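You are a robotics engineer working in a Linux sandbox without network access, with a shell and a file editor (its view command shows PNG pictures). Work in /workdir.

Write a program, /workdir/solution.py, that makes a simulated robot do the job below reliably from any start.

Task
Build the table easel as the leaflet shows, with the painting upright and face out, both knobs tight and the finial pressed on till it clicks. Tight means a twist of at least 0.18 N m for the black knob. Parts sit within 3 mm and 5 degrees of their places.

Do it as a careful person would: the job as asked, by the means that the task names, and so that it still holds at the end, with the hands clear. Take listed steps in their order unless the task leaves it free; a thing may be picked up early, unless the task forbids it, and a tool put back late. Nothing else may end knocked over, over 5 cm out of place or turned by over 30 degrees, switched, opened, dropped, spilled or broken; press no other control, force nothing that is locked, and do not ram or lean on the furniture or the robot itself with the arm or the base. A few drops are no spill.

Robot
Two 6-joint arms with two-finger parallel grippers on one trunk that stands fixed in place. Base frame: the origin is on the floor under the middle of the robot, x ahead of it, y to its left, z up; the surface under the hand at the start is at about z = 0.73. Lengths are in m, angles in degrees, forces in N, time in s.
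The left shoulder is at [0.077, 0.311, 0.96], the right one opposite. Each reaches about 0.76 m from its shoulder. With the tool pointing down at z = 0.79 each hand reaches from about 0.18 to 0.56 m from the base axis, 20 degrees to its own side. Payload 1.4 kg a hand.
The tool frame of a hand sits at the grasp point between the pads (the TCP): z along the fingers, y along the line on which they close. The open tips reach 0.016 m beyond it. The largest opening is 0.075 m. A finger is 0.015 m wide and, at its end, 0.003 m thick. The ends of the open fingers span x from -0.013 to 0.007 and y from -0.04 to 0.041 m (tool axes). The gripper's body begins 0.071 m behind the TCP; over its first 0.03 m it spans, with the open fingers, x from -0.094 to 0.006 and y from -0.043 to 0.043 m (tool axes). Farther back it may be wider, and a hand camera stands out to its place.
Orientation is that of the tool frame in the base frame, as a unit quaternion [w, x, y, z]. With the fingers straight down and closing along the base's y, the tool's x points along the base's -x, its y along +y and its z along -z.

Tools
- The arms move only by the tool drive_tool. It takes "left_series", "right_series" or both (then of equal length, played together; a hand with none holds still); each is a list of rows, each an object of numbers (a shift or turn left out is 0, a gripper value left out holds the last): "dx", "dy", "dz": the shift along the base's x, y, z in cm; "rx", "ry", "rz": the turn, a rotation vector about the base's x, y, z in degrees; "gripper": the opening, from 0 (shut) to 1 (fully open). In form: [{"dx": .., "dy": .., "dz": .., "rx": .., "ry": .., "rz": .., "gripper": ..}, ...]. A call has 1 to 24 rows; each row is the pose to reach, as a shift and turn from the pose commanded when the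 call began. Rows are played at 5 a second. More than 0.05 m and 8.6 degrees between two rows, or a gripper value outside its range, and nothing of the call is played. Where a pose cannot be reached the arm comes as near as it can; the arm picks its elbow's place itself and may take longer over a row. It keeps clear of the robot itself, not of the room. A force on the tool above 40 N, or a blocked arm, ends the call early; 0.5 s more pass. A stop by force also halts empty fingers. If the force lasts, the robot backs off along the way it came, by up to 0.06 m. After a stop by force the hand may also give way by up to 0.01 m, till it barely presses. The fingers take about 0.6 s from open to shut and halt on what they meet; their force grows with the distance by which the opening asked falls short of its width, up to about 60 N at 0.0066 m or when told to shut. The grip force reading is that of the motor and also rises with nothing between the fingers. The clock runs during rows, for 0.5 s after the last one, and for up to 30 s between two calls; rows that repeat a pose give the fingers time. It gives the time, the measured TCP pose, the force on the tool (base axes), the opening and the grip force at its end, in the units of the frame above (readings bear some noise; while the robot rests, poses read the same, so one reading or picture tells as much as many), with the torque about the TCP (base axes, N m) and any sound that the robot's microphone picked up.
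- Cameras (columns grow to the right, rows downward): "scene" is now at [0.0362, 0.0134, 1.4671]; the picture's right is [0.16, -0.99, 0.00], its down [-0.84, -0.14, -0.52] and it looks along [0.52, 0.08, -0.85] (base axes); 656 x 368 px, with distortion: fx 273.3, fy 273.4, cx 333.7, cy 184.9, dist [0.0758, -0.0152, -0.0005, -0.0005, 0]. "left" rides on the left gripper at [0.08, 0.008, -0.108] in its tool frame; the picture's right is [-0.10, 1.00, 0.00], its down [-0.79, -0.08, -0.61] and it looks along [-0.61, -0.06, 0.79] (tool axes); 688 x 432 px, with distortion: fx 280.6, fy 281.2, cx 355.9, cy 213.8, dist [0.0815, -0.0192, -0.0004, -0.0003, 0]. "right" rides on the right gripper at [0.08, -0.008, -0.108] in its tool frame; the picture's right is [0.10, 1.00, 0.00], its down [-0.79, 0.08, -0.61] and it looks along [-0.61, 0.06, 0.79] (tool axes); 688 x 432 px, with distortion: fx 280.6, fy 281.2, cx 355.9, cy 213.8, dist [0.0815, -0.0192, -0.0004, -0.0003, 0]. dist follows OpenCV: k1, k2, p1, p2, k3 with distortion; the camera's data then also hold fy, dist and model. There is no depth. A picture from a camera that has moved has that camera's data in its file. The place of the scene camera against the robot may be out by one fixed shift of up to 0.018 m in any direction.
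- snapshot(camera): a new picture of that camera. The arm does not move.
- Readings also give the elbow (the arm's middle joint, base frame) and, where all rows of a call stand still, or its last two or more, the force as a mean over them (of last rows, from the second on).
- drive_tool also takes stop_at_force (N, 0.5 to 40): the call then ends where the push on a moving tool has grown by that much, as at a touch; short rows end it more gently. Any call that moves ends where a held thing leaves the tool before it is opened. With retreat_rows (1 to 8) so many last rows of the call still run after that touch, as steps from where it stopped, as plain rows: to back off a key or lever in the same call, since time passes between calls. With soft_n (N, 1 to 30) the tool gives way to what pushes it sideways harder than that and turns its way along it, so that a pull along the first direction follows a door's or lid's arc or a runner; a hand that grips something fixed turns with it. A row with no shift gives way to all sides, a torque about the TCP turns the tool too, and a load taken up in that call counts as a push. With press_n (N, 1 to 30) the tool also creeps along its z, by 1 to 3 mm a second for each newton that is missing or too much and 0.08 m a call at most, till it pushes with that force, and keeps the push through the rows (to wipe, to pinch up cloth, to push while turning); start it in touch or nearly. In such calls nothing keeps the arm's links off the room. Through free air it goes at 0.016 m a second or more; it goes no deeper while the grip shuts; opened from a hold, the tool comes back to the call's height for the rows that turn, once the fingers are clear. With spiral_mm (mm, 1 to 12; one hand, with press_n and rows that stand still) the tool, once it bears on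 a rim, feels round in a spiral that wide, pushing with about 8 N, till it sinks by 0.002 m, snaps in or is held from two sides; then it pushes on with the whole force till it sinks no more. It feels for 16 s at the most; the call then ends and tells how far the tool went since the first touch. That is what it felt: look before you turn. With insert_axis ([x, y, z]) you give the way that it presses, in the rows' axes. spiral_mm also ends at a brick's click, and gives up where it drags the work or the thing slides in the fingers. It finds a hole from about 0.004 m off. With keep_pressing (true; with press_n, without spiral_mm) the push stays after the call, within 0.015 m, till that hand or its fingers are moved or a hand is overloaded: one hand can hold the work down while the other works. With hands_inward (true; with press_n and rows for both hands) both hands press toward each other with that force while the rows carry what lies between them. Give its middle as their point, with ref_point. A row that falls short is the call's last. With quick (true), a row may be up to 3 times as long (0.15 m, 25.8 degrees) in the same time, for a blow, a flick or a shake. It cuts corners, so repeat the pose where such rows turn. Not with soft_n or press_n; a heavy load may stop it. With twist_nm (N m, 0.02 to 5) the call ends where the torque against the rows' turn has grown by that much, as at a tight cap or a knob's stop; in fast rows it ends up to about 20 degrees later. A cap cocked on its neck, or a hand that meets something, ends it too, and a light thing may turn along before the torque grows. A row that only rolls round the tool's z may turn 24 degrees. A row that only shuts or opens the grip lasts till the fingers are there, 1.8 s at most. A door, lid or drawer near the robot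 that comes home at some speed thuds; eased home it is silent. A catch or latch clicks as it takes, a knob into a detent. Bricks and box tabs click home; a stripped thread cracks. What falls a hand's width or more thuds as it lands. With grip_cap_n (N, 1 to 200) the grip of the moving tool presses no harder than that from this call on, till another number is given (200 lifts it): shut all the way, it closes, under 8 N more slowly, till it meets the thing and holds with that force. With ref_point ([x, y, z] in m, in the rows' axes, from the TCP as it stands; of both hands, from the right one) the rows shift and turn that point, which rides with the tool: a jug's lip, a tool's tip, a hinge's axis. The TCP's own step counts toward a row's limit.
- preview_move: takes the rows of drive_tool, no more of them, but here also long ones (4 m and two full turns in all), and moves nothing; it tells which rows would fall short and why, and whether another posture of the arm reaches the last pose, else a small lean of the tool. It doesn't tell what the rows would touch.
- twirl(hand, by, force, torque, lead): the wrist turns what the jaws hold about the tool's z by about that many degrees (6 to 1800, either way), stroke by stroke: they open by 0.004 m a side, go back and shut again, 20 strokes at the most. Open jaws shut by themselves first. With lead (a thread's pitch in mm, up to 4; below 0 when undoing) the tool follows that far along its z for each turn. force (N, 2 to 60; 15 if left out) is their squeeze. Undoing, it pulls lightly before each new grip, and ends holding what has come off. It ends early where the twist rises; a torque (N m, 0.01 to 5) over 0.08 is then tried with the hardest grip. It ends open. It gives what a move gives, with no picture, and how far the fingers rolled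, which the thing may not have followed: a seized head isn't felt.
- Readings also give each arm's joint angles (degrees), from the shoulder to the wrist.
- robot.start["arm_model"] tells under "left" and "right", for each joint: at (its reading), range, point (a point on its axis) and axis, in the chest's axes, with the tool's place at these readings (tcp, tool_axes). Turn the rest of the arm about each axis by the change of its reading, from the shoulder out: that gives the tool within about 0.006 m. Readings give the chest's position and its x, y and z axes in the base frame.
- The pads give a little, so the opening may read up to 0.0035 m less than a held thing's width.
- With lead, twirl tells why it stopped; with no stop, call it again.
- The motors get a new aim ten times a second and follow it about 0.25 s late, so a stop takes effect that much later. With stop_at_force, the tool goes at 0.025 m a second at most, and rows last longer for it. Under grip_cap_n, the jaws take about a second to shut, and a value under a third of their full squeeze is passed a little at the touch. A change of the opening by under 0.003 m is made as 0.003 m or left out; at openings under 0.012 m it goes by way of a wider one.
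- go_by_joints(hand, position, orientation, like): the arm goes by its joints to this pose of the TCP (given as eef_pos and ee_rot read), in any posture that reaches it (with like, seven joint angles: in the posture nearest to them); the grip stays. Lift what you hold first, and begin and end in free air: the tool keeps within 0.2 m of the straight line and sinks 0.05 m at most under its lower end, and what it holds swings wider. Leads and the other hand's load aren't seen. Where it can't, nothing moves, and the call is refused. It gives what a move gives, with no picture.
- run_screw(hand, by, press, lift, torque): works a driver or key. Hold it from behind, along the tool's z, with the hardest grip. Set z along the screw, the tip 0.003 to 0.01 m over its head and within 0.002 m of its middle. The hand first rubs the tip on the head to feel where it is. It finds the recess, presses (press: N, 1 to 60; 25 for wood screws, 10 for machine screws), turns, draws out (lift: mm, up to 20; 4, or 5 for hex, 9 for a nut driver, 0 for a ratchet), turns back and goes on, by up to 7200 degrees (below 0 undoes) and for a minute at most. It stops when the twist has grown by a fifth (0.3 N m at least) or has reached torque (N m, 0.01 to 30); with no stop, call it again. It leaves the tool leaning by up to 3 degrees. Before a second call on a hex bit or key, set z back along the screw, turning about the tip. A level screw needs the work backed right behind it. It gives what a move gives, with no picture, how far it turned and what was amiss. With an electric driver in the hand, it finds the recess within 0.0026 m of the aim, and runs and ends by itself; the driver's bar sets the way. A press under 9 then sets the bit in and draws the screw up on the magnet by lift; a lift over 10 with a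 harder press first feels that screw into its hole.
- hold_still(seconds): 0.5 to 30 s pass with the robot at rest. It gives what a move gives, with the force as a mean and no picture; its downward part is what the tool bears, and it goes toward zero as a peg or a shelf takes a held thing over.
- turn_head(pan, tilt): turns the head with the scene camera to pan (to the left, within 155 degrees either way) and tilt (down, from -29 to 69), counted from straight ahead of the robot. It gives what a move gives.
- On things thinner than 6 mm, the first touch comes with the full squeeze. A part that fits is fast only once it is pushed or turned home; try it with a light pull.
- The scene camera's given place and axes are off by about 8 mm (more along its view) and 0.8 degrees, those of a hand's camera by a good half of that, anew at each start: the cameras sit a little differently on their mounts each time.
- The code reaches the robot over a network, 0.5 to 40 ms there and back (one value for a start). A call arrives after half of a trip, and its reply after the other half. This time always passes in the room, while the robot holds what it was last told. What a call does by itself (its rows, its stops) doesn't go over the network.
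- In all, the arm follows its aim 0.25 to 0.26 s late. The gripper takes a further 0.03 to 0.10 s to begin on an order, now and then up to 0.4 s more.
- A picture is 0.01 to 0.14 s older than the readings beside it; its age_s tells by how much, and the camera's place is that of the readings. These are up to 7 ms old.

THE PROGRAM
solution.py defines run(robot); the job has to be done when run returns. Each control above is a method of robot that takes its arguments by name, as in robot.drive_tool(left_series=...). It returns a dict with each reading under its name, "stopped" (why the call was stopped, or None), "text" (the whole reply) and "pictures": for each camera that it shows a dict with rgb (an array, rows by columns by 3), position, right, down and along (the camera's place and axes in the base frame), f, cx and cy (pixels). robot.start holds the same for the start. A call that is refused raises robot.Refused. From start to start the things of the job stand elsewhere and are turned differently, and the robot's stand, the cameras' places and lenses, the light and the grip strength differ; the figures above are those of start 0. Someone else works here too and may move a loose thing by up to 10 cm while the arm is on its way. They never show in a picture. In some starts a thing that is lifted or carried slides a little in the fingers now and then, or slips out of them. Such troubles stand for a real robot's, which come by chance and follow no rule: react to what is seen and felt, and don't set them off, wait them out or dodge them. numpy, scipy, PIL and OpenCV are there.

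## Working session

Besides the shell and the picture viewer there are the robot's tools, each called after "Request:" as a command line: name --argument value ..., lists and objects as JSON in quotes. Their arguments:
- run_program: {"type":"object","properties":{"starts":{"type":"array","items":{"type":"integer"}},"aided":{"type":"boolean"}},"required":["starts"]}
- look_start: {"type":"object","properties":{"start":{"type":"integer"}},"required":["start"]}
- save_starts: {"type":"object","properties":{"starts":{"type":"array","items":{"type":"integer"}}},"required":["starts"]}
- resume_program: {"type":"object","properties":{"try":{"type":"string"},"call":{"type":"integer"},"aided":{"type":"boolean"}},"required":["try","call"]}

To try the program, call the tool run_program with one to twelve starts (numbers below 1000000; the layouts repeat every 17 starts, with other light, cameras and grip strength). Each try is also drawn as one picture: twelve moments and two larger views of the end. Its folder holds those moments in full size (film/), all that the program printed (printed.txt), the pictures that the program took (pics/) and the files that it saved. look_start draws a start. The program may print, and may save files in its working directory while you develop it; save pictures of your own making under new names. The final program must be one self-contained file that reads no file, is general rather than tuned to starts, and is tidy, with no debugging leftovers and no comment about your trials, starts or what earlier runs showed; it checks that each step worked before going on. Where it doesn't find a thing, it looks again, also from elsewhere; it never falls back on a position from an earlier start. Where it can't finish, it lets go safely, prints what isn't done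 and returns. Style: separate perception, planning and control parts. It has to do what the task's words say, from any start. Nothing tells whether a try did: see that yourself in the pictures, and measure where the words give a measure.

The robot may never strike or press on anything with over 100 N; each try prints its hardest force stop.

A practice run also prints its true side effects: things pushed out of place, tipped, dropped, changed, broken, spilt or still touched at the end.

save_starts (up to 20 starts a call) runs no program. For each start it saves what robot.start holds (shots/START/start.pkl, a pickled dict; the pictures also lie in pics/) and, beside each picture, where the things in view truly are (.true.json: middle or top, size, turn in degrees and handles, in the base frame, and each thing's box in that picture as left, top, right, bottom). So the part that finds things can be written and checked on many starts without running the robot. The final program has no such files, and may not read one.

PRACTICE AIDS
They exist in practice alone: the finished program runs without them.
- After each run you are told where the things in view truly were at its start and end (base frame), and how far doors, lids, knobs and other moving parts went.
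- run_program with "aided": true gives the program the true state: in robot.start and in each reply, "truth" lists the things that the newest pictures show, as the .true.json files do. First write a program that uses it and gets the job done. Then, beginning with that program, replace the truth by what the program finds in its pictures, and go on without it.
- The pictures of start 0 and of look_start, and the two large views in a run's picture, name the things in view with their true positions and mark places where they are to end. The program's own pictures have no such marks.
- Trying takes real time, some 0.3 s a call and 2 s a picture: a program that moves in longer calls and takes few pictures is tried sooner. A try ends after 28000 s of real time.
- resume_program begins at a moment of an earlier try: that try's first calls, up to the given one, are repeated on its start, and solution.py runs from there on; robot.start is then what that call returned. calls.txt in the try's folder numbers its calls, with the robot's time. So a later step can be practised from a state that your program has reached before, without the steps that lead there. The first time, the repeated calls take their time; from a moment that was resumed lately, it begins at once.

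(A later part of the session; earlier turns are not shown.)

```bash
cd /workdir/dev && cat src/c2_robot.py src/d_edges.py
```

```text
# ======================================================================
# The robot's body: kinematics (for one posture or an array of them) and shapes
# ======================================================================

SIDE = {"left": 1.0, "right": -1.0}
HANDS = tuple(SIDE)
OTHER = {"left": "right", "right": "left"}
JOINT_LOW = np.array([-148, -88, 2, -88, 2, -118]) * DEG
JOINT_HIGH = np.array([173, 118, 175, 88, 178, 118]) * DEG
TOOL_OFFSET = np.array([0.044, 0, 0.1663])
FULL_OPENING = 0.075
CAMERA_MOUNT = {
    hand: frame((-0.6093, -0.06 * s, 0.7907), (-0.0972 * s, 0.9952, 0), (0.0797, 0.0082 * s, -0.107))
    for hand, s in SIDE.items()}
SHOULDER = {hand: shift(0.06, 0.3 * s, 0.96) for hand, s in SIDE.items()}


def joint_axes(hand):
    s = SIDE[hand]
    return np.array([-s * Z, Y, Y, Y, -s * X, -s * Z])


def link_frames(hand, q):
    """The poses of the six links and of the tool: ... x 7 x 4 x 4."""
    q = np.asarray(q, float) - (0, 0, 0, 0, math.pi / 2, 0)
    origins = (SHOULDER[hand][:3, 3], (0.02, 0, 0), (0, 0, 0.264), (-0.06, 0, 0.245), (0, 0, 0.074), (0, 0, 0))
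    frames, T = [], np.eye(4)
    for j, (origin, axis) in enumerate(zip(origins, joint_axes(hand))):
        K = np.zeros((4, 4))
        K[:3, :3] = skew(axis)
        angle = q[..., j, None, None]
        T = T @ (pose(None, origin) + np.sin(angle) * K + (1 - np.cos(angle)) * (K @ K))
        frames.append(T)
    return np.stack(frames + [T @ pose(None, TOOL_OFFSET)], -3)


def tool_at(hand, q):
    return link_frames(hand, q)[..., 6, :, :]


def joints_for(hand, T):
    """The joint angles that put the tool at T; NaN where it is out of reach."""
    s, R = SIDE[hand], T[..., :3, :3]
    wrist = T[..., :3, 3] - R @ TOOL_OFFSET - SHOULDER[hand][:3, 3]
    swing = np.arctan2(wrist[..., 1], wrist[..., 0])
    cos, sin = np.cos(swing)[..., None], np.sin(swing)[..., None]
    ahead, aside = cos * R[..., 0, :] + sin * R[..., 1, :], cos * R[..., 1, :] - sin * R[..., 0, :]
    pitch = (np.arctan2(ahead[..., 2], R[..., 2, 2]) + math.pi / 3) % (2 * math.pi) - math.pi / 3
    r = np.hypot(wrist[..., 0], wrist[..., 1]) - 0.02 - 0.074 * np.sin(pitch)
    z = wrist[..., 2] - 0.074 * np.cos(pitch)
    upper, lower = 0.264, math.hypot(0.06, 0.245)
    c = (r * r + z * z - upper ** 2 - lower ** 2) / (2 * upper * lower)
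    bend = np.arccos(np.where(np.abs(c) <= 1, c, np.nan))
    shoulder = np.arctan2(r, z) - np.arctan2(lower * np.sin(bend), upper + lower * c)
    elbow = bend + math.atan2(0.06, 0.245)
    return np.stack([-s * swing, shoulder, elbow, pitch - shoulder - elbow,
                     math.pi / 2 + s * np.arcsin(np.clip(aside[..., 2], -1, 1)),
                     -s * np.arctan2(aside[..., 0], aside[..., 1])], -1)


def joint_room(q):
    """How far the nearest joint is from its limit, a stretched elbow or a folded wrist."""
    low = JOINT_LOW + np.array([0, 0, 26, 0, 8, 0]) * DEG
    high = JOINT_HIGH - np.array([0, 0, 12, 0, 8, 0]) * DEG
    return np.nan_to_num(np.minimum(q - low, high - q).min(-1), nan=-1.0)


def world_axes(hand, frames):
    return np.einsum("...jab,jb->...ja", frames[..., :6, :3, :3], joint_axes(hand))


def jacobian(hand, q):
    """The tool's step, in its own axes, for a turn of each joint: 6 x 6."""
    frames = link_frames(hand, q)
    axes, R = world_axes(hand, frames), frames[6, :3, :3]
    return np.c_[np.cross(axes, frames[6, :3, 3] - frames[:6, :3, 3]) @ R, axes @ R].T


def gravity_torques(hand, q, load=0.0):
    """The torque that the weight of the arm and its load puts on each joint."""
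    frames = link_frames(hand, q)
    axes, torques = world_axes(hand, frames), 0.0
    for link, middle, mass in ((1, (0, 0, 0.132), 1.5), (2, (-0.044, 0, 0.161), 1.46), (3, (0, 0, 0.074), 0.4),
                               (6, (-0.035, 0, -0.1), 0.65), (6, (0, 0, 0.01), load)):
        lever = (frames[..., link, :3, :] @ np.r_[middle, 1])[..., None, :] - frames[..., :6, :3, 3]
        torques = torques - 9.81 * mass * np.cross(axes, lever)[..., 2] * (np.arange(6) <= link)
    return torques


# A finger's cross-sections: z, the span in x, and the span in y from the pad outward (mm).
FINGER = np.array([(-60.5, -80, 7.2, 2.95, 26.6), (-32.5, -49, 6.0, 2.16, 16.45),
                   (-10.5, -29.2, 5.9, 0.72, 7.36), (16.2, -6, 5.9, 0.0, 2.75)])


def make_finger(side):
    rings = [rectangle(x1 - x0, y1 - y0, z, (x0 + x1) / 2, side * (y0 + y1) / 2) for z, x0, x1, y0, y1 in FINGER]
    shape = Shape()
    for k in range(3):
        shape.body(rings[k:k + 2], ends=(0, int(k == 2)))
    x, _, z = (shape.start + shape.end).T / 2 / MM
    outward = (side * shape.face_a[:, 1] > 0.5) | (side * shape.face_b[:, 1] > 0.5)
    shape.trust[(z < -33) | ((x < -5) & (z < 10) & outward)] = 0
    return shape.block(104, 27, -75, -54, -44, side * 15, trust=0)


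FINGER_SHAPES = {side: make_finger(side) for side in (1, -1)}
HAND_SHAPE = Shape().block(106, 90, -92, -63, -44).block(58, 58, -165, -92, -44).block(24, 30, -110, -92, -84)
CAMERA_SHAPE = Shape().block(104, 12, -126, -113, 32).block(34, 32, -132, -102, 86)
LINK_SHAPES = [(4, Shape().block(130, 66, -33, 33, -30)), (3, Shape().block(84, 70, -40, 50, -8)),
               (2, Shape().block(66, 66, 0, 245, -56)), (1, Shape().block(80, 90, -40, 305))]


def finger_balls():
    """Balls (x, y, z, radius) that fill the finger on the +y side, with its pad at y = 0."""
    balls, z = [], 14.8
    while z > -58:
        x0, x1, y0, y1 = (np.interp(z, FINGER[:, 0], FINGER[:, k]) for k in range(1, 5))
        r = (y1 - y0) / 2
        for x in np.linspace(x0 + 1.2 * r, x1 - 0.9 * r, math.ceil((x1 - x0) / max(2 * r, 4.5))):
            balls.append((x, y0 + r, z, r))
        z -= max(1.5 * r, 4.0)
    balls += [(x, y, -61, 8) for x in (-89, -76, 0) for y in (9, 20)]
    return np.array(balls) * MM


FINGER_BALLS = finger_balls()
# The balls of the hand's body and of the links are a little too large, to keep these well clear.
BODY_BALLS = MM * np.add((0, 0, 0, 3),
    [(x, y, -78, 14) for x in np.linspace(-84, -5, 5) for y in (-31, -10, 10, 31)]
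    + [(-84, 0, -98, 14)] + [(-44, 0, z, 29) for z in (-105, -125, -145)]
    + [(x, 0, -119, 8) for x in (-5, 10, 25, 40, 55, 68)] + [(85, y, -115, 15) for y in (-6, 6)])
LINK_BALLS = [(link, MM * np.add((0, 0, 0, 8), balls)) for link, balls in (
    (4, [(0, 0, 0, 38), (-40, 0, 0, 38), (-72, 0, 0, 38)]),
    (3, [(0, 0, 0, 46), (-35, 0, 36, 34)]),
    (2, [(-58, 0, z, 36) for z in (60, 105, 150, 195)]),
    (1, [(0, 0, z, 48) for z in (90, 150, 210)] + [(0, 0, 264, 62)]))]


def hand_balls(*openings):
    """Balls that fill the hand, with the fingers at each of the openings."""
    fingers = [(FINGER_BALLS + (0, opening / 2, 0, 0)) * (1, side, 1, 1) for opening in openings for side in (1, -1)]
    return np.concatenate(fingers + [BODY_BALLS])


def place_balls(T, balls):
    """Balls (m x 4) moved by one pose or many: ... x m x 4."""
    centres = balls[:, :3] @ np.swapaxes(T[..., :3, :3], -1, -2) + T[..., None, :3, 3]
    return np.concatenate([centres, np.broadcast_to(balls[:, 3:], centres.shape[:-1] + (1,))], -1)


def arm_balls(frames, in_hand):
    return np.concatenate([place_balls(frames[..., 6, :, :], in_hand)]
                          + [place_balls(frames[..., link, :, :], balls) for link, balls in LINK_BALLS], -2)


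def hand_shapes(tool, opening):
    """The (shape, pose) pairs of a hand: its two fingers, its body and its camera."""
    fingers = [(FINGER_SHAPES[side], tool @ shift(y=side * opening / 2)) for side in (1, -1)]
    return fingers + [(HAND_SHAPE, tool), (CAMERA_SHAPE, tool)]


def arm_shapes(frames, opening):
    return hand_shapes(frames[6], opening) + [(shape, frames[link]) for link, shape in LINK_SHAPES]


TRUNK = Shape().block(400, 900, 700, 885, -40).block(110, 110, 885, 1400).block(200, 200, 1380, 1560)
# ======================================================================
# Perception, part 1: pictures, and where a model's edges lie in them
# ======================================================================

class Lens:
    """How a camera maps points, given in its own axes, to pixels."""

    def __init__(self, data):
        self.height, self.width = np.shape(data["rgb"])[:2]
        self.focal = np.array([data["f"], data.get("fy", data["f"])], float)
        self.centre = np.array([data["cx"], data["cy"]], float)
        self.dist = np.array(data.get("dist", np.zeros(5)), float)

    def project(self, points):
        depth = np.maximum(points[..., 2], 1e-3)
        x, y = points[..., 0] / depth, points[..., 1] / depth
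        k1, k2, p1, p2 = self.dist[:4]
        r2 = np.minimum(x * x + y * y, 3.0)
        gain = 1 + r2 * (k1 + k2 * r2)
        u = x * gain + 2 * p1 * x * y + p2 * (r2 + 2 * x * x)
        v = y * gain + 2 * p2 * x * y + p1 * (r2 + 2 * y * y)
        return np.stack([u, v], -1) * self.focal + self.centre

    def pixel_slopes(self, points):
        """How the pixels of the points change as the points move: n x 2 x 3."""
        here = self.project(points)
        return np.stack([(self.project(points + 1e-6 * e) - here) / 1e-6 for e in np.eye(3)], -1)

    def rays(self, pixels):
        lens = np.array([[self.focal[0], 0, self.centre[0]], [0, self.focal[1], self.centre[1]], [0, 0, 1]])
        flat = cv2.undistortPoints(np.asarray(pixels, float).reshape(-1, 1, 2), lens, self.dist)[:, 0]
        return unit(np.c_[flat, np.ones(len(flat))])

    def inside(self, pixels, margin=4):
        return ((pixels[..., 0] > margin) & (pixels[..., 0] < self.width - 1 - margin)
                & (pixels[..., 1] > margin) & (pixels[..., 1] < self.height - 1 - margin))


class Picture(Lens):
    def __init__(self, data):
        super().__init__(data)
        self.rgb = np.asarray(data["rgb"])
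        axes = Rotation.from_matrix(np.c_[data["right"], data["down"], data["along"]])
        self.stated_pose = pose(axes.as_matrix(), data["position"])
        self.white = np.ones(3)
        self.blocked = np.zeros((self.height, self.width), bool)
        self._evidence = {}

    @staticmethod
    def read(image, pixels):
        """The image's values at an n x m x 2 array of pixel positions."""
        pixels = pixels.astype(np.float32)
        return cv2.remap(image, pixels[..., 0], pixels[..., 1], cv2.INTER_LINEAR,
                         borderMode=cv2.BORDER_REPLICATE)

    def slopes(self):
        """Relative changes of brightness and hue per pixel, along columns and rows."""
        light = cv2.GaussianBlur((self.rgb.astype(np.float32) / 255) ** EDGE_GAMMA, (0, 0), 0.6)
        colour = cv2.transform(light, np.array([[0.33, 0.5, 0.17], [0.9, -0.9, 0], [0.3, 0.3, -0.6]]))
        level = cv2.GaussianBlur(colour[..., 0], (0, 0), 4.0)[..., None] + 0.2 ** EDGE_GAMMA
        return [cv2.Scharr(colour, cv2.CV_32F, *d) / (32 * EDGE_GAMMA * level) for d in ((1, 0), (0, 1))]

    def edge_maps(self):
        """For each of some directions, how clearly (0 to 1) an edge with that normal crosses each pixel."""
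        dx, dy = self.slopes
        xx, xy, yy = (cv2.GaussianBlur(np.einsum("ijk,ijk->ij", a, b), (0, 0), 0.7) for a, b in ((dx, dx), (dx, dy), (dy, dy)))
        maps = []
        for k in range(DIRECTIONS):
            c, s = math.cos(k * math.pi / DIRECTIONS), math.sin(k * math.pi / DIRECTIONS)
            across = np.maximum(c * c * xx + 2 * c * s * xy + s * s * yy, 0)
            strength = np.maximum(np.sqrt(across) - 1.3 * np.sqrt(np.maximum(xx + yy - across, 0)), 0)
            maps.append(strength / (strength + 0.04))
        return maps

    def evidence(self, slack):
        """The edge maps, spread by `slack` pixels, and under them the colour maps: one array."""
        if slack not in self._evidence:
            size = 2 * slack + 1
            edges = [cv2.blur(cv2.dilate(m, np.ones((size, size))), (size, size)) if slack else m for m in self.edge_maps]
            maps = np.array(edges + [cv2.blur(m, (size, size)) for m in self.colour_maps])
            maps[:, [0, -1]] = maps[:, :, [0, -1]] = UNSEEN_EVIDENCE
            maps[:, self.blocked] = UNSEEN_EVIDENCE
            self._evidence[slack] = maps
        return self._evidence[slack]

    def score(self, pixels, layer, weight, slack):
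        """The weighted evidence at each of k guesses for the pixels of n samples (k x n x 2)."""
        column = np.clip(pixels[..., 0] + 0.5, 0, self.width - 1).astype(np.int32)
        row = np.clip(pixels[..., 1] + 0.5, 0, self.height - 1).astype(np.int32)
        return self.evidence(slack).ravel().take((layer * self.height + row) * self.width + column) @ weight

    def colour_agreement(self, skin):
        column, row = np.clip(skin.pixel.round().astype(int), 0, (self.width - 1, self.height - 1)).T
        return self.colour_maps[skin.colour, row, column]

    def silhouette(self, placed):
        """The pixels that some (shape, pose) pairs cover."""
        mask = np.zeros((self.height, self.width), np.uint8)
        for shape, T in placed:
            for solid in shape.solids:
                corners = apply(T, solid.corners)
                ahead = corners[corners[:, 2] > 0.02]
                between = (ahead[:, None] + np.linspace(0, 1, 7)[:, None, None, None] * (corners - ahead[:, None])).reshape(-1, 3)
                pixels = self.project(between[between[:, 2] > 0.02])
                if len(pixels):
                    cv2.fillConvexPoly(mask, cv2.convexHull(pixels.round().astype(np.int32)), 1)
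        return mask

    def block(self, placed):
        self.blocked = cv2.dilate(self.silhouette(placed), np.ones((5, 5))) > 0
        self._evidence = {}

    def colour_maps(self):
        return colour_maps(self.rgb, self.white)


EDGE_GAMMA = 1.5
PROFILE_STEP = 0.5
DIRECTIONS = 8
UNSEEN_EVIDENCE = 0.2


def direction_of(normal):
    return np.round(np.arctan2(normal[..., 1], normal[..., 0]) / math.pi * DIRECTIONS).astype(int) % DIRECTIONS


class Samples:
    """Points on the edges or the skin of some shapes, as parallel arrays."""

    def __init__(self, **columns):
        self.__dict__.update(columns)

    def __len__(self):
        return len(self.owner)

    def pick(self, which):
        return Samples(**{k: v[which] for k, v in self.__dict__.items()})


def outline(picture, shape, T, spacing):
    """Points along those edges of a shape (at T in the camera's axes) that face the camera."""
    eye = inverse(T)[:3, 3]
    view = unit(eye - (shape.start + shape.end) / 2)
    facing_a, facing_b = np.sum(shape.face_a * view, 1), np.sum(shape.face_b * view, 1)
    contour = (facing_a > 0) != (facing_b > 0)
    edges = np.flatnonzero((contour | (shape.sharp & (facing_a > 0))) & (shape.trust > 0))
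    a, b = apply(T, shape.start[edges]), apply(T, shape.end[edges])
    length = np.linalg.norm(np.cross(unit(a), unit(b)), axis=1) * picture.focal[0]
    count = np.floor(length / spacing + (edges * 0.618) % 1).astype(int)
    edge = np.repeat(edges, count)
    along = (np.arange(len(edge)) - np.repeat(np.cumsum(count) - count, count) + 0.5) / np.repeat(count, count)
    run = shape.end[edge] - shape.start[edge]
    local = shape.start[edge] + run * along[:, None]
    point = apply(T, local)
    pixel = picture.project(point)
    tangent = unit(picture.project(point + unit(run) @ T[:3, :3].T * 1e-4) - pixel)
    away = np.where((facing_a[edge] < facing_b[edge])[:, None], shape.face_a[edge], shape.face_b[edge])
    samples = Samples(edge=edge, along=along, local=local, point=point, pixel=pixel,
                          normal=np.c_[tangent[:, 1], -tangent[:, 0]], contour=contour[edge],
                          far_face=away @ T[:3, :3].T, line=shape.line[edge], trust=shape.trust[edge],
                          owner=np.zeros(len(edge), int))
    return samples.pick((point[:, 2] > 0.02) & picture.inside(pixel))


def skin_spots(picture, shape, T, most=70):
    """Points of known colour on those faces of a shape that face the camera."""
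    point = apply(T, shape.skin)
    pixel = picture.project(point)
    facing = -np.sum(unit(point) * (shape.skin_normal @ T[:3, :3].T), 1)
    good = np.flatnonzero((facing > 0.25 + 0.5 * (np.arange(len(point)) * 0.382 % 1)) & (shape.skin_colour >= 0)
                          & (point[:, 2] > 0.02) & picture.inside(pixel))
    good = good[::max(1, math.ceil(len(good) / most))]
    return Samples(local=shape.skin[good], point=point[good], pixel=pixel[good], colour=shape.skin_colour[good],
                   normal=np.tile([0.6, 0.8], (len(good), 1)), owner=np.zeros(len(good), int))


def unhidden(picture, placed, wanted, sampler):
    """The samples of the wanted ones among the placed (shape, pose in camera axes) pairs that nothing hides."""
    parts = [sampler(picture, *placed[index]) for index in wanted]
    samples = Samples(**{k: np.concatenate([p.__dict__[k] for p in parts]) for k in parts[0].__dict__})
    samples.owner = np.repeat(wanted, [len(p) for p in parts])
    seen = np.ones(len(samples), bool)
    rays = unit(samples.point)
    reach = np.linalg.norm(samples.point, axis=1)
    aside = np.c_[samples.normal, np.zeros(len(samples))] * (2.5 * samples.point[:, 2:] / picture.focal[0])
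    for index, (shape, T) in enumerate(placed):
        middle = apply(T, shape.middle)
        ahead = np.clip(rays @ middle, 0, reach)
        near = seen & (np.linalg.norm(rays * ahead[:, None] - middle, axis=1) < shape.radius + 0.004)
        if not near.any():
            continue
        back = inverse(T)
        own, other = np.flatnonzero(near & (samples.owner == index)), np.flatnonzero(near & (samples.owner != index))
        nearer = (1 - 0.002 / reach[other])[:, None]
        probes = [apply(back, (samples.point[other] + side * aside[other]) * nearer) for side in (-1, 1)]
        hidden = shape.hides(back[:3, 3], np.concatenate([samples.local[own]] + probes))
        seen[np.r_[own, other, other][hidden]] = False
    return samples.pick(seen)


def visible_edges(picture, placed, wanted, up, spacing=4.0):
    samples = unhidden(picture, placed, wanted, functools.partial(outline, spacing=spacing))
    samples.trust = samples.trust * np.where(samples.contour & (samples.far_face @ up < -0.8), 0.45, 1.0)
    samples.line = samples.line + 1000 * samples.owner
    return thin_out_crowded(samples, spacing)


def visible_skin(picture, placed, wanted, edges):
    samples = unhidden(picture, placed, wanted, skin_spots)
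    if len(samples) and len(edges):
        samples = samples.pick(cKDTree(edges.pixel).query(samples.pixel)[0] > 1.6)
    return samples


def thin_out_crowded(samples, spacing):
    """Edges that run side by side blur into one: drop inner ones, trust contours less."""
    pairs = cKDTree(samples.pixel).query_pairs(math.hypot(3.0, spacing * 0.6), output_type="ndarray")
    i, j = pairs.T
    gap = np.abs(np.sum((samples.pixel[i] - samples.pixel[j]) * samples.normal[i], 1))
    parallel = np.abs(np.sum(samples.normal[i] * samples.normal[j], 1)) > 0.94
    crowded = np.zeros(len(samples), bool)
    crowded[pairs[parallel & (gap < 3.0) & (gap > 0.5) & (samples.line[i] != samples.line[j])]] = True
    samples.trust = samples.trust * np.where(crowded, 0.5, 1.0)
    return samples.pick(~crowded | samples.contour)


def nearest_edges(picture, samples, scale):
    """Per sample the picture's best edge within about `scale` pixels along the normal: its offset and quality (0 to 1)."""
    offsets = np.arange(-2 * scale - 1, 2 * scale + 1.01, PROFILE_STEP)
    if not len(samples):
        return np.zeros(0), np.zeros(0)
    normal = samples.normal[:, None]
    tangent = normal[..., ::-1] * (-1, 1)
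    middle = samples.pixel[:, None] + offsets[:, None] * normal
    dx, dy = (sum(picture.read(slope, middle + k * tangent) for k in (-1.3, 0, 1.3)) / 3 for slope in picture.slopes)
    across = np.linalg.norm(dx * normal[..., :1] + dy * normal[..., 1:], axis=2)
    lengthwise = np.linalg.norm(dx * tangent[..., :1] + dy * tangent[..., 1:], axis=2)
    strength = np.maximum(across - 0.7 * lengthwise, 0) * picture.inside(middle, 1)
    left, mid, right = strength[:, :-2], strength[:, 1:-1], strength[:, 2:]
    fine = 0.5 * (left - right) / np.minimum(left - 2 * mid + right, -1e-9)
    where = offsets[1:-1] + np.clip(fine, -0.5, 0.5) * PROFILE_STEP
    crest = np.where((mid > left) & (mid >= right), mid, 0.0)
    quality = crest ** 2 / (crest ** 2 + 0.015 ** 2)
    best = np.arange(len(samples)), (quality * np.sqrt(crest) * np.exp(-0.5 * (where / scale) ** 2)).argmax(1)
    return where[best], quality[best]
```

```bash
cd /workdir/dev && cat src/f1_world.py src/f2_view.py
```

```text
# ======================================================================
# Perception, part 3: the belief about arms, cameras and things (a Kalman filter)
# ======================================================================

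def spread(shifts_mm, turns_deg):
    """A pose's covariance from standard deviations along and about its axes."""
    return np.diag(np.r_[np.broadcast_to(shifts_mm, 3) * MM, np.broadcast_to(turns_deg, 3) * DEG] ** 2)


def spread_at(T, reference, covariance):
    """A covariance that is given in the axes of `reference`, in those of T."""
    A = adjoint(inverse(T) @ reference)
    return A @ covariance @ A.T


def on_a_level(T, shift_mm, turn_deg, height_mm=0.0, tilt_deg=0.0):
    """The covariance of a pose that may be off mainly along the table."""
    return spread_at(T, pose(None, T[:3, 3]), spread((shift_mm, shift_mm, height_mm), (tilt_deg, tilt_deg, turn_deg)))


class Node:
    """Something with an uncertain pose, given in the axes of its parent (None: the room)."""

    surprises = spread(3, 0.3)

    def __init__(self, slot, parent, local):
        self.slot, self.parent, self.local = slot, parent, local

    @property
    def pose(self):
        return self.local if self.parent is None else self.parent.pose @ self.local

    def slope(self, size):
        """Its step, in its own axes, per change of the filter's state: 6 x size."""
        G = np.zeros((6, size)) if self.parent is None else adjoint(inverse(self.local)) @ self.parent.slope(size)
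        G[:, self.slot] += np.eye(6)
        return G

    def correct(self, change):
        self.local = self.local @ nudge(change[self.slot])


class Thing(Node):
    def __init__(self, slot, kind):
        super().__init__(slot, None, None)
        self.kind, self.shape = kind, kind.shape
        self.place, self.width = None, 0.0

    @property
    def known(self):
        return self.local is not None

    @property
    def holder(self):
        return self.parent if isinstance(self.parent, Hand) else None

    @property
    def root(self):
        return self.parent.root if isinstance(self.parent, Thing) else self

    @property
    def middle(self):
        return apply(self.pose, self.shape.middle)

    @property
    def surprises(self):
        """The covariance of a slip in the fingers, or of a nudge."""
        if self.holder:
            return spread_at(self.pose, self.holder.pose, spread((4, 0.3, 4), (1.5, 7, 1.5)))
        if self.place and self.place.hosts:
            return spread(1.5, 0.8)
        if self.kind.lies_flat:
            return on_a_level(self.pose, 4, 1.5)
        return on_a_level(self.pose, 4, min(25, 0.25 / self.shape.radius), 1, 2)


class Hand:
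    """Where a hand truly is: its shoulder sits a little askew, and each joint is off its reading by a sum of five terms."""

    # Rows: fixed offset, bend per N m, play on gravity's side, play on the side it came from, the rest.
    USUAL = DEG * np.array([[0, 0, 0, 0, 0, 0], [0, 0.04, 0.04, 0.35, 0.45, 0], [0, 0, 0, 0.13, 0.12, 0.04],
                            [-0.17, -0.09, -0.02, -0.04, -0.05, -0.06], [0, 0, 0, 0, 0, 0]])
    DOUBT = DEG * np.array([[0.5, 0.6, 0.6, 2.2, 2.0, 2.2], [0, 0.03, 0.05, 0.15, 0.3, 0.2], [0, 0, 0, 0.07, 0.1, 0.07],
                            [0.03, 0.04, 0.04, 0.04, 0.04, 0.04], [0.06, 0.06, 0.07, 0.08, 0.09, 0.09]])

    surprises = np.diag((DOUBT * np.array([[0.3], [0.3], [0.3], [0.0], [3.0]])).ravel() ** 2)

    def __init__(self, slot, name):
        self.slot, self.name = slot, name
        self.local = self.USUAL.copy()
        self.q, self.came_from, self.opening, self.load = None, np.zeros(6), FULL_OPENING, 0.0
        self.shoulder, self.camera, self.lens, self._cache = None, None, None, (None,)

    @property
    def askew(self):
        return self.shoulder.local @ inverse(SHOULDER[self.name])

    def terms(self, q, came_from=0.0):
        torques = gravity_torques(self.name, q, self.load)
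        ones = np.ones_like(torques)
        return np.stack([ones, torques, np.tanh(torques / 0.04), came_from * ones, ones], -2)

    def errors(self, q):
        return np.sum(self.terms(q) * self.local, -2)

    def frames_at(self, q):
        """The true poses of the links at these joint readings."""
        return self.askew @ link_frames(self.name, q + self.errors(q))

    def frames_for(self, T):
        """The poses of the links when the tool is at T."""
        return self.askew @ link_frames(self.name, joints_for(self.name, inverse(self.askew) @ T))

    def rough_joints(self, T):
        return joints_for(self.name, inverse(self.askew) @ T) - self.local[0]

    def joints_to_reach(self, T):
        """The joint readings at which the tool truly is at T."""
        near = self.rough_joints(T)
        return near + self.local[0] - self.errors(near)

    def _now(self):
        key = (self.q.tobytes(), self.came_from.tobytes(), self.local.tobytes(), self.shoulder.local.tobytes(), self.load)
        if key != self._cache[0]:
            terms = self.terms(self.q, self.came_from)
            true = self.q + np.sum(terms * self.local, 0)
            self._cache = key, self.askew @ link_frames(self.name, true), (jacobian(self.name, true)[:, None] * terms).reshape(6, -1)
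        return self._cache

    @property
    def frames(self):
        return self._now()[1]

    @property
    def pose(self):
        return self.frames[6]

    def slope(self, size):
        G = np.zeros((6, size))
        G[:, self.slot], G[:, self.shoulder.slot] = self._now()[2], adjoint(inverse(self.pose) @ self.shoulder.local)
        return G

    def correct(self, change):
        self.local = self.local + change[self.slot].reshape(5, 6)


class World:
    """All nodes, with one covariance over their errors."""

    def __init__(self):
        self.cov, self.nodes = np.zeros((0, 0)), []
        self.room = [(TRUNK, np.eye(4))]
        self.hands = {name: self._add(Hand, np.diag(Hand.DOUBT.ravel() ** 2), name) for name in HANDS}
        for name, hand in self.hands.items():
            hand.shoulder = self._add(Node, spread((8, 3, 3), (0.3, 0.6, 0.3)), None, SHOULDER[name] @ turn_y(-0.8 * DEG))
            hand.camera = self._add(Node, spread((3, 3, 5.5), 0.35), hand, CAMERA_MOUNT[name])
        self.head, self.lens = (self._add(Node, np.zeros((6, 6)), None, np.eye(4)) for _ in range(2))
        self.things = [self._add(Thing, np.zeros((6, 6)), kind)
                       for name, kind in KINDS.items() for _ in range(HOW_MANY[name])]

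    def _add(self, node_type, covariance, *arguments):
        size = len(self.cov)
        self.cov = block_diag(self.cov, covariance)
        self.nodes.append(node_type(slice(size, len(self.cov)), *arguments))
        return self.nodes[-1]

    def all(self, name):
        return [thing for thing in self.things if thing.kind.name == name]

    def one(self, name):
        return self.all(name)[0]

    def other(self, hand):
        return self.hands[OTHER[hand.name]]

    def at(self, step):
        return next((thing for thing in self.things if thing.place is step), None)

    def held_by(self, hand):
        return next((thing for thing in self.things if thing.parent is hand), None)

    def values(self):
        return [node.local for node in self.nodes]

    def restore(self, values):
        for node, local in zip(self.nodes, values):
            node.local = local

    def correct(self, change):
        for node in self.nodes:
            if node.local is not None:
                node.correct(change)

    def put(self, node, T, covariance, parent=None, tied_to=None):
        """Sets a node's pose anew. With `tied_to`, it also shares that node's present error."""
        node.parent, node.local = parent, T if parent is None else inverse(parent.pose) @ T
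        G = np.zeros((6, len(self.cov)))
        if tied_to is not None:
            G = self.slope(tied_to, None, T) - (0 if parent is None else self.slope(parent, None, T))
        shared = G @ self.cov
        self.cov[node.slot, :], self.cov[:, node.slot] = shared, shared.T
        self.cov[node.slot, node.slot] = shared @ G.T + covariance

    def relabel(self, thing, motion):
        """Describes a thing by one of its look-alike poses."""
        thing.local, A = thing.local @ motion, adjoint(inverse(motion))
        self.cov[thing.slot, :] = A @ self.cov[thing.slot, :]
        self.cov[:, thing.slot] = self.cov[:, thing.slot] @ A.T

    def forget(self, thing):
        self.put(thing, None, np.zeros((6, 6)))

    def loosen(self, node, covariance):
        self.cov[node.slot, node.slot] += covariance

    def slope(self, node, seen_from, T=None):
        """The step of a node against another (or the room), in the axes of T, per change of the state."""
        back = inverse(node.pose if T is None else T)
        G = adjoint(back @ node.pose) @ node.slope(len(self.cov))
        return G if seen_from is None else G - adjoint(back @ seen_from.pose) @ seen_from.slope(len(self.cov))

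    def doubt(self, node, seen_from, T=None):
        G = self.slope(node, seen_from, T)
        return G @ self.cov @ G.T

    def assume(self, node, T, covariance, axes):
        """Takes in that a node is at T along and about some of T's axes."""
        G, miss = self.slope(node, None, T)[axes], -step_between(T, node.pose)[axes]
        gain = self.cov @ G.T @ np.linalg.inv(G @ self.cov @ G.T + covariance[np.ix_(axes, axes)])
        self.correct(gain @ miss)
        self.cov = self.cov - gain @ G @ self.cov

    def arm_moved(self, hand, q, came_from):
        """Takes in new joint readings; what was known of the last term fades with the way gone."""
        if hand.q is not None:
            way = np.abs(q - hand.q)
            kept = np.exp(-0.15 * np.minimum(way / DEG, 1) - np.linalg.norm(way) / (40 * DEG))
            rest = np.arange(hand.slot.stop - 6, hand.slot.stop)
            hand.local = np.r_[hand.local[:4], hand.local[4:] * kept]
            self.cov[rest, :] *= kept[:, None]
            self.cov[:, rest] *= kept
            self.cov[rest, rest] += (1 - kept ** 2) * Hand.DOUBT[4] ** 2
        hand.q, hand.came_from = q, came_from


# ======================================================================
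# Perception, part 4: matching the belief to a picture
# ======================================================================

@dataclass(eq=False)
class Fit:
    """A match of some nodes to a picture, not yet taken into the covariance."""
    values: list
    change: np.ndarray
    slope: np.ndarray
    information: np.ndarray
    surprise: float
    edge_share: dict
    colour_share: dict
    amount: dict

    def holds(self, node, strict=False):
        amount, merit = (9, 0.6) if strict else (5, 0.52)
        return self.amount[node] >= amount and self.merit(node) > merit and self.colour_share[node] > 0.35

    def merit(self, node):
        return 0.65 * self.edge_share[node] + 0.35 * self.colour_share[node]

    @property
    def worth(self):
        return sum(math.sqrt(amount) * (self.merit(node) - 0.3) for node, amount in self.amount.items()) - 0.02 * self.surprise


class View:
    """A picture together with the camera that took it."""

    def __init__(self, world, picture, camera):
        self.world, self.picture, self.camera = world, picture, camera
        self.random = np.random.default_rng(0)
        self.aim()

    def aim(self, shake=spread(0.1, 0.02)):
        self.world.put(self.world.lens, self.camera.pose, shake, self.camera)

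    @property
    def pose(self):
        return self.world.lens.pose

    def scene(self):
        """The nodes, and their (shape, pose in the camera's axes) pairs."""
        back = inverse(self.pose)
        items = [(thing, thing.shape, thing.pose) for thing in self.world.things if thing.known]
        for hand in self.world.hands.values():
            items += [(hand, shape, T) for shape, T in arm_shapes(hand.frames, hand.opening)
                      if shape is not CAMERA_SHAPE or hand.camera is not self.camera]
        return [node for node, _, _ in items], [(shape, back @ T) for _, shape, T in items]

    def render(self, nodes, spacing=4.0):
        """The visible edge and skin samples of the nodes, with `owner` counting in `nodes`."""
        owners, placed = self.scene()
        wanted = [i for i, node in enumerate(owners) if node in nodes and placed[i][0].trust.any()]
        wanted = [i for i in wanted if isinstance(owners[i], Thing) or placed[i][0] in FINGER_SHAPES.values()]
        edges = visible_edges(self.picture, placed, wanted, self.pose[2, :3], spacing)
        skin = visible_skin(self.picture, placed, wanted, edges)
        to_node = np.array([inverse(node.pose) @ self.pose for node in nodes])
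        for samples in (edges, skin):
            samples.owner = np.array([nodes.index(owners[i]) for i in samples.owner], int)
            samples.local = transform_each(to_node[samples.owner], samples.point)
        return edges, skin

    def follow(self, samples, nodes):
        """Moves the samples' pixels to the present belief; gives their change per step of their node (n x 2 x 6)."""
        back = inverse(self.pose)
        T = np.array([back @ node.pose for node in nodes])[samples.owner]
        samples.point = transform_each(T, samples.local)
        samples.pixel = self.picture.project(samples.point)
        by_shift = self.picture.pixel_slopes(samples.point) @ T[:, :3, :3]
        return np.concatenate([by_shift, np.cross(samples.local[:, None], by_shift)], 2)

    def slopes(self, nodes):
        return np.array([self.world.slope(node, self.world.lens) for node in nodes])

    @staticmethod
    def edge_weights(edges):
        """Many samples on one edge tell little more than a few."""
        _, which, count = np.unique(edges.line, return_inverse=True, return_counts=True)
        return edges.trust / np.sqrt(1 + count[which] / 5)

    def edge_noise(self, edges):
        """The variance of a found edge, in pixels, from the picture and from the model."""
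        return 0.3 ** 2 + (0.3 * MM * self.picture.focal[0] / edges.point[:, 2]) ** 2

    def promise(self, nodes):
        """The covariance that a good match of the nodes would leave."""
        edges, _ = self.render(nodes)
        if len(edges) < 5:
            return self.world.cov
        rows = np.einsum("ni,nij->nj", edges.normal, self.follow(edges, nodes))
        weight = (edges.owner == np.arange(len(nodes))[:, None]) * 0.6 * self.edge_weights(edges) ** 2 / self.edge_noise(edges)
        information = block_diag(*((rows.T * weight[:, None]) @ rows))
        return self.narrowed(self.slopes(nodes).reshape(len(information), -1), information)

    def narrowed(self, slope, information):
        shared = self.world.cov @ slope.T
        gain = np.linalg.solve(np.eye(len(slope)) + information @ slope @ shared, information)
        covariance = self.world.cov - shared @ gain @ shared.T
        return (covariance + covariance.T) / 2

    def guesses(self, nodes, edges, skin, count=3):
        """Changes of the state, within its doubt, that bring the nodes onto their likeness in the picture."""
        weight = np.r_[self.edge_weights(edges), np.zeros(len(skin))]
        for k in range(len(nodes)):
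            mine = np.flatnonzero(skin.owner == k)
            weight[len(edges) + mine] = 0.6 * weight[:len(edges)][edges.owner == k].sum() / max(len(mine), 8)
        layer = np.r_[direction_of(edges.normal), DIRECTIONS + skin.colour]
        samples = Samples(**{key: np.concatenate([getattr(edges, key), getattr(skin, key)]) for key in ("local", "owner")})
        use = self.random.permutation(len(samples))[:320]
        samples, layer, weight = samples.pick(use), layer[use], (weight[use] / weight[use].sum()).astype(np.float32)
        variances, axes = np.linalg.eigh(self.world.cov)
        root = axes * np.sqrt(np.maximum(variances, 0))
        moves = self.follow(samples, nodes) @ (self.slopes(nodes) @ root)[samples.owner]
        _, sizes, modes = np.linalg.svd((moves * np.sqrt(weight)[:, None, None]).reshape(-1, len(root)), full_matrices=False)
        sizes = sizes[:max(1, min(7, np.sum(sizes > 0.6)))]
        if sizes[0] < 0.8:
            return [np.zeros(len(root))]
        modes = modes[:len(sizes)].T
        moves = (moves @ modes).reshape(-1, len(sizes)).T.astype(np.float32)
        slacks = [s for s in (8, 4, 2, 1) if s == 1 or np.prod(np.maximum(2.5 * sizes / s, 1)) > 25]
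        best, width = np.zeros((1, len(sizes))), np.full(len(sizes), 1.3)
        for slack in [slacks[0]] + slacks + [1, 0]:
            tries = np.r_[best, best[self.random.integers(len(best), size=1500)] + width * self.random.normal(size=(1500, len(sizes)))]
            pixels = samples.pixel.astype(np.float32) + (tries.astype(np.float32) @ moves).reshape(len(tries), -1, 2)
            score = self.picture.score(pixels, layer, weight, slack) - 0.003 * np.sum(tries ** 2, 1)
            best = tries[distinct(tries * sizes, score, max(slack, 1) * 0.8, 14 if slack > 1 else 6)]
            width = np.minimum(max(slack, 1) * 0.6 / sizes, 0.8)
        apart = distinct(best * sizes, -np.arange(len(best)), 2.5, count)
        return list(best[apart] @ (root @ modes).T)

    def settle(self, nodes, change, scales):
        """Starts from a change of the state and draws the nodes' edges onto those of the picture."""
        world, before = self.world, self.world.values()
        world.correct(change)
        edges, skin = self.render(nodes)
        weight = self.edge_weights(edges) ** 2
        member = (edges.owner == np.arange(len(nodes))[:, None]).astype(float)
        for scale in scales:
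            rows = np.einsum("ni,nij->nj", edges.normal, self.follow(edges, nodes))
            miss, quality = nearest_edges(self.picture, edges, scale)
            w = member * weight * quality / self.edge_noise(edges) / (1 + (miss / (0.7 * scale)) ** 2) ** 2 / max(1, scale / 1.5) ** 2
            information = block_diag(*((rows.T * w[:, None]) @ rows))
            slope = self.slopes(nodes).reshape(6 * len(nodes), -1)
            shared = world.cov @ slope.T
            pull = np.linalg.solve(np.eye(len(slope)) + information @ slope @ shared,
                                   ((w * miss) @ rows).ravel() + information @ slope @ change)
            world.correct(shared @ pull - change)
            change = shared @ pull
        self.follow(edges, nodes)
        self.follow(skin, nodes)
        miss, quality = nearest_edges(self.picture, edges, 1.0)
        weight = member * self.edge_weights(edges)
        close = quality * np.exp(-0.5 * miss ** 2 / (0.8 ** 2 + (0.4 * MM * self.picture.focal[0] / edges.point[:, 2]) ** 2))
        coloured = self.picture.colour_agreement(skin)
        fit = Fit(world.values(), change, slope, information, float(pull @ slope @ change),
                  dict(zip(nodes, weight @ close / (weight.sum(1) + 1e-9))),
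                  {node: (coloured[skin.owner == k].sum() + 0.6) / (np.sum(skin.owner == k) + 1) for k, node in enumerate(nodes)},
                  dict(zip(nodes, weight.sum(1))))
        world.restore(before)
        return fit

    def best_fit(self, nodes):
        edges, skin = self.render(nodes)
        if len(edges) < 5:
            return None
        scales = (3, 2, 1.5, 1) if len(nodes) > 1 else (2, 1.5, 1, 1)
        return max((self.settle(nodes, guess, scales) for guess in self.guesses(nodes, edges, skin)), key=lambda fit: fit.worth)

    def accept(self, fit):
        self.world.restore(fit.values)
        self.world.cov = self.narrowed(fit.slope, fit.information)

    def own_blur(self, thing):
        """By how many pixels the thing's own doubt, apart from the camera's, may move it."""
        own = np.sqrt(np.diag(self.world.cov[thing.slot, thing.slot]))
        distance = np.linalg.norm(thing.middle - self.pose[:3, 3])
        return (own[:3].max() + own[3:].max() * thing.shape.radius / 2) * self.picture.focal[0] / distance

    def block_own_hand(self):
        """Keeps the camera's own fingers from passing for anything else."""
        owners, placed = self.scene()
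        own = [pair for node, pair in zip(owners, placed) if node is self.camera.parent]
        self.picture.block(own[:3])

    def match_fingers(self):
        fit = self.best_fit([self.camera.parent])
        if fit and fit.edge_share[self.camera.parent] > 0.5:
            self.accept(fit)

    def amounts(self, things):
        """How much of each thing is in view."""
        edges = self.render(things)[0] if things else None
        return dict(zip(things, np.bincount(edges.owner, self.edge_weights(edges), len(things)))) if things else {}

    def match(self, things, strict=False):
        """Updates the belief from these things. Tells, for each one that is in view, whether it is as believed."""
        amount = self.amounts(things)
        things = sorted((thing for thing in things if amount[thing] >= 5), key=amount.get, reverse=True)
        found = dict.fromkeys(things, False)
        fit = self.best_fit(things) if len(things) > 1 else None
        sure = [thing for thing in things if fit and fit.holds(thing, strict)]
        sure = [thing for thing in sure if self.own_blur(thing) < 2.5] or sure[:1]
        if sure:
            self.accept(fit if sure == things else self.settle(sure, fit.change, (1.5, 1)))
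            found.update(dict.fromkeys(sure, True))
        for thing in things:
            if not found[thing]:
                fit = self.best_fit([thing])
                found[thing] = bool(fit and fit.holds(thing, strict))
                if found[thing]:
                    self.accept(fit)
                elif not fit or fit.amount[thing] < 5:
                    del found[thing]
        return found

    def match_loosely(self, things, loose):
        """Matches things once more, with more doubt about some nodes. That doubt only stays if it helps."""
        covariance = self.world.cov.copy()
        for node in loose:
            self.world.loosen(node, node.surprises)
        found = self.match(things, strict=True)
        if not any(found.values()):
            self.world.cov = covariance
        return {thing: True for thing in found if found[thing]}

    def check(self, things):
        """Like match, but allows for a thing that was nudged and for a camera that is not quite where it is believed."""
        self.block_own_hand()
        found = self.match([thing for thing in things if thing.known])
        amount = self.amounts([thing for thing in found if thing.holder is not self.camera.parent])
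        missed = sorted((thing for thing in amount if not found[thing]), key=amount.get, reverse=True)
        if 2 * sum(amount[thing] for thing in missed) > sum(amount.values()):
            found.update(self.match_loosely(missed, [self.camera.parent or self.camera, missed[0].root]))
        for thing in sorted(found, key=lambda thing: -thing.shape.radius):
            if not found[thing]:
                found.update(self.match([thing]))
            if not found[thing]:
                found.update(self.match_loosely([thing], [thing]))
        return found


def distinct(points, score, gap, count):
    """The indices of the best points that lie at least `gap` apart."""
    order, chosen = np.argsort(-score)[:60 * count], []
    while len(order) and len(chosen) < count:
        chosen.append(order[0])
        order = order[np.linalg.norm(points[order] - points[order[0]], axis=1) > gap]
    return chosen
```

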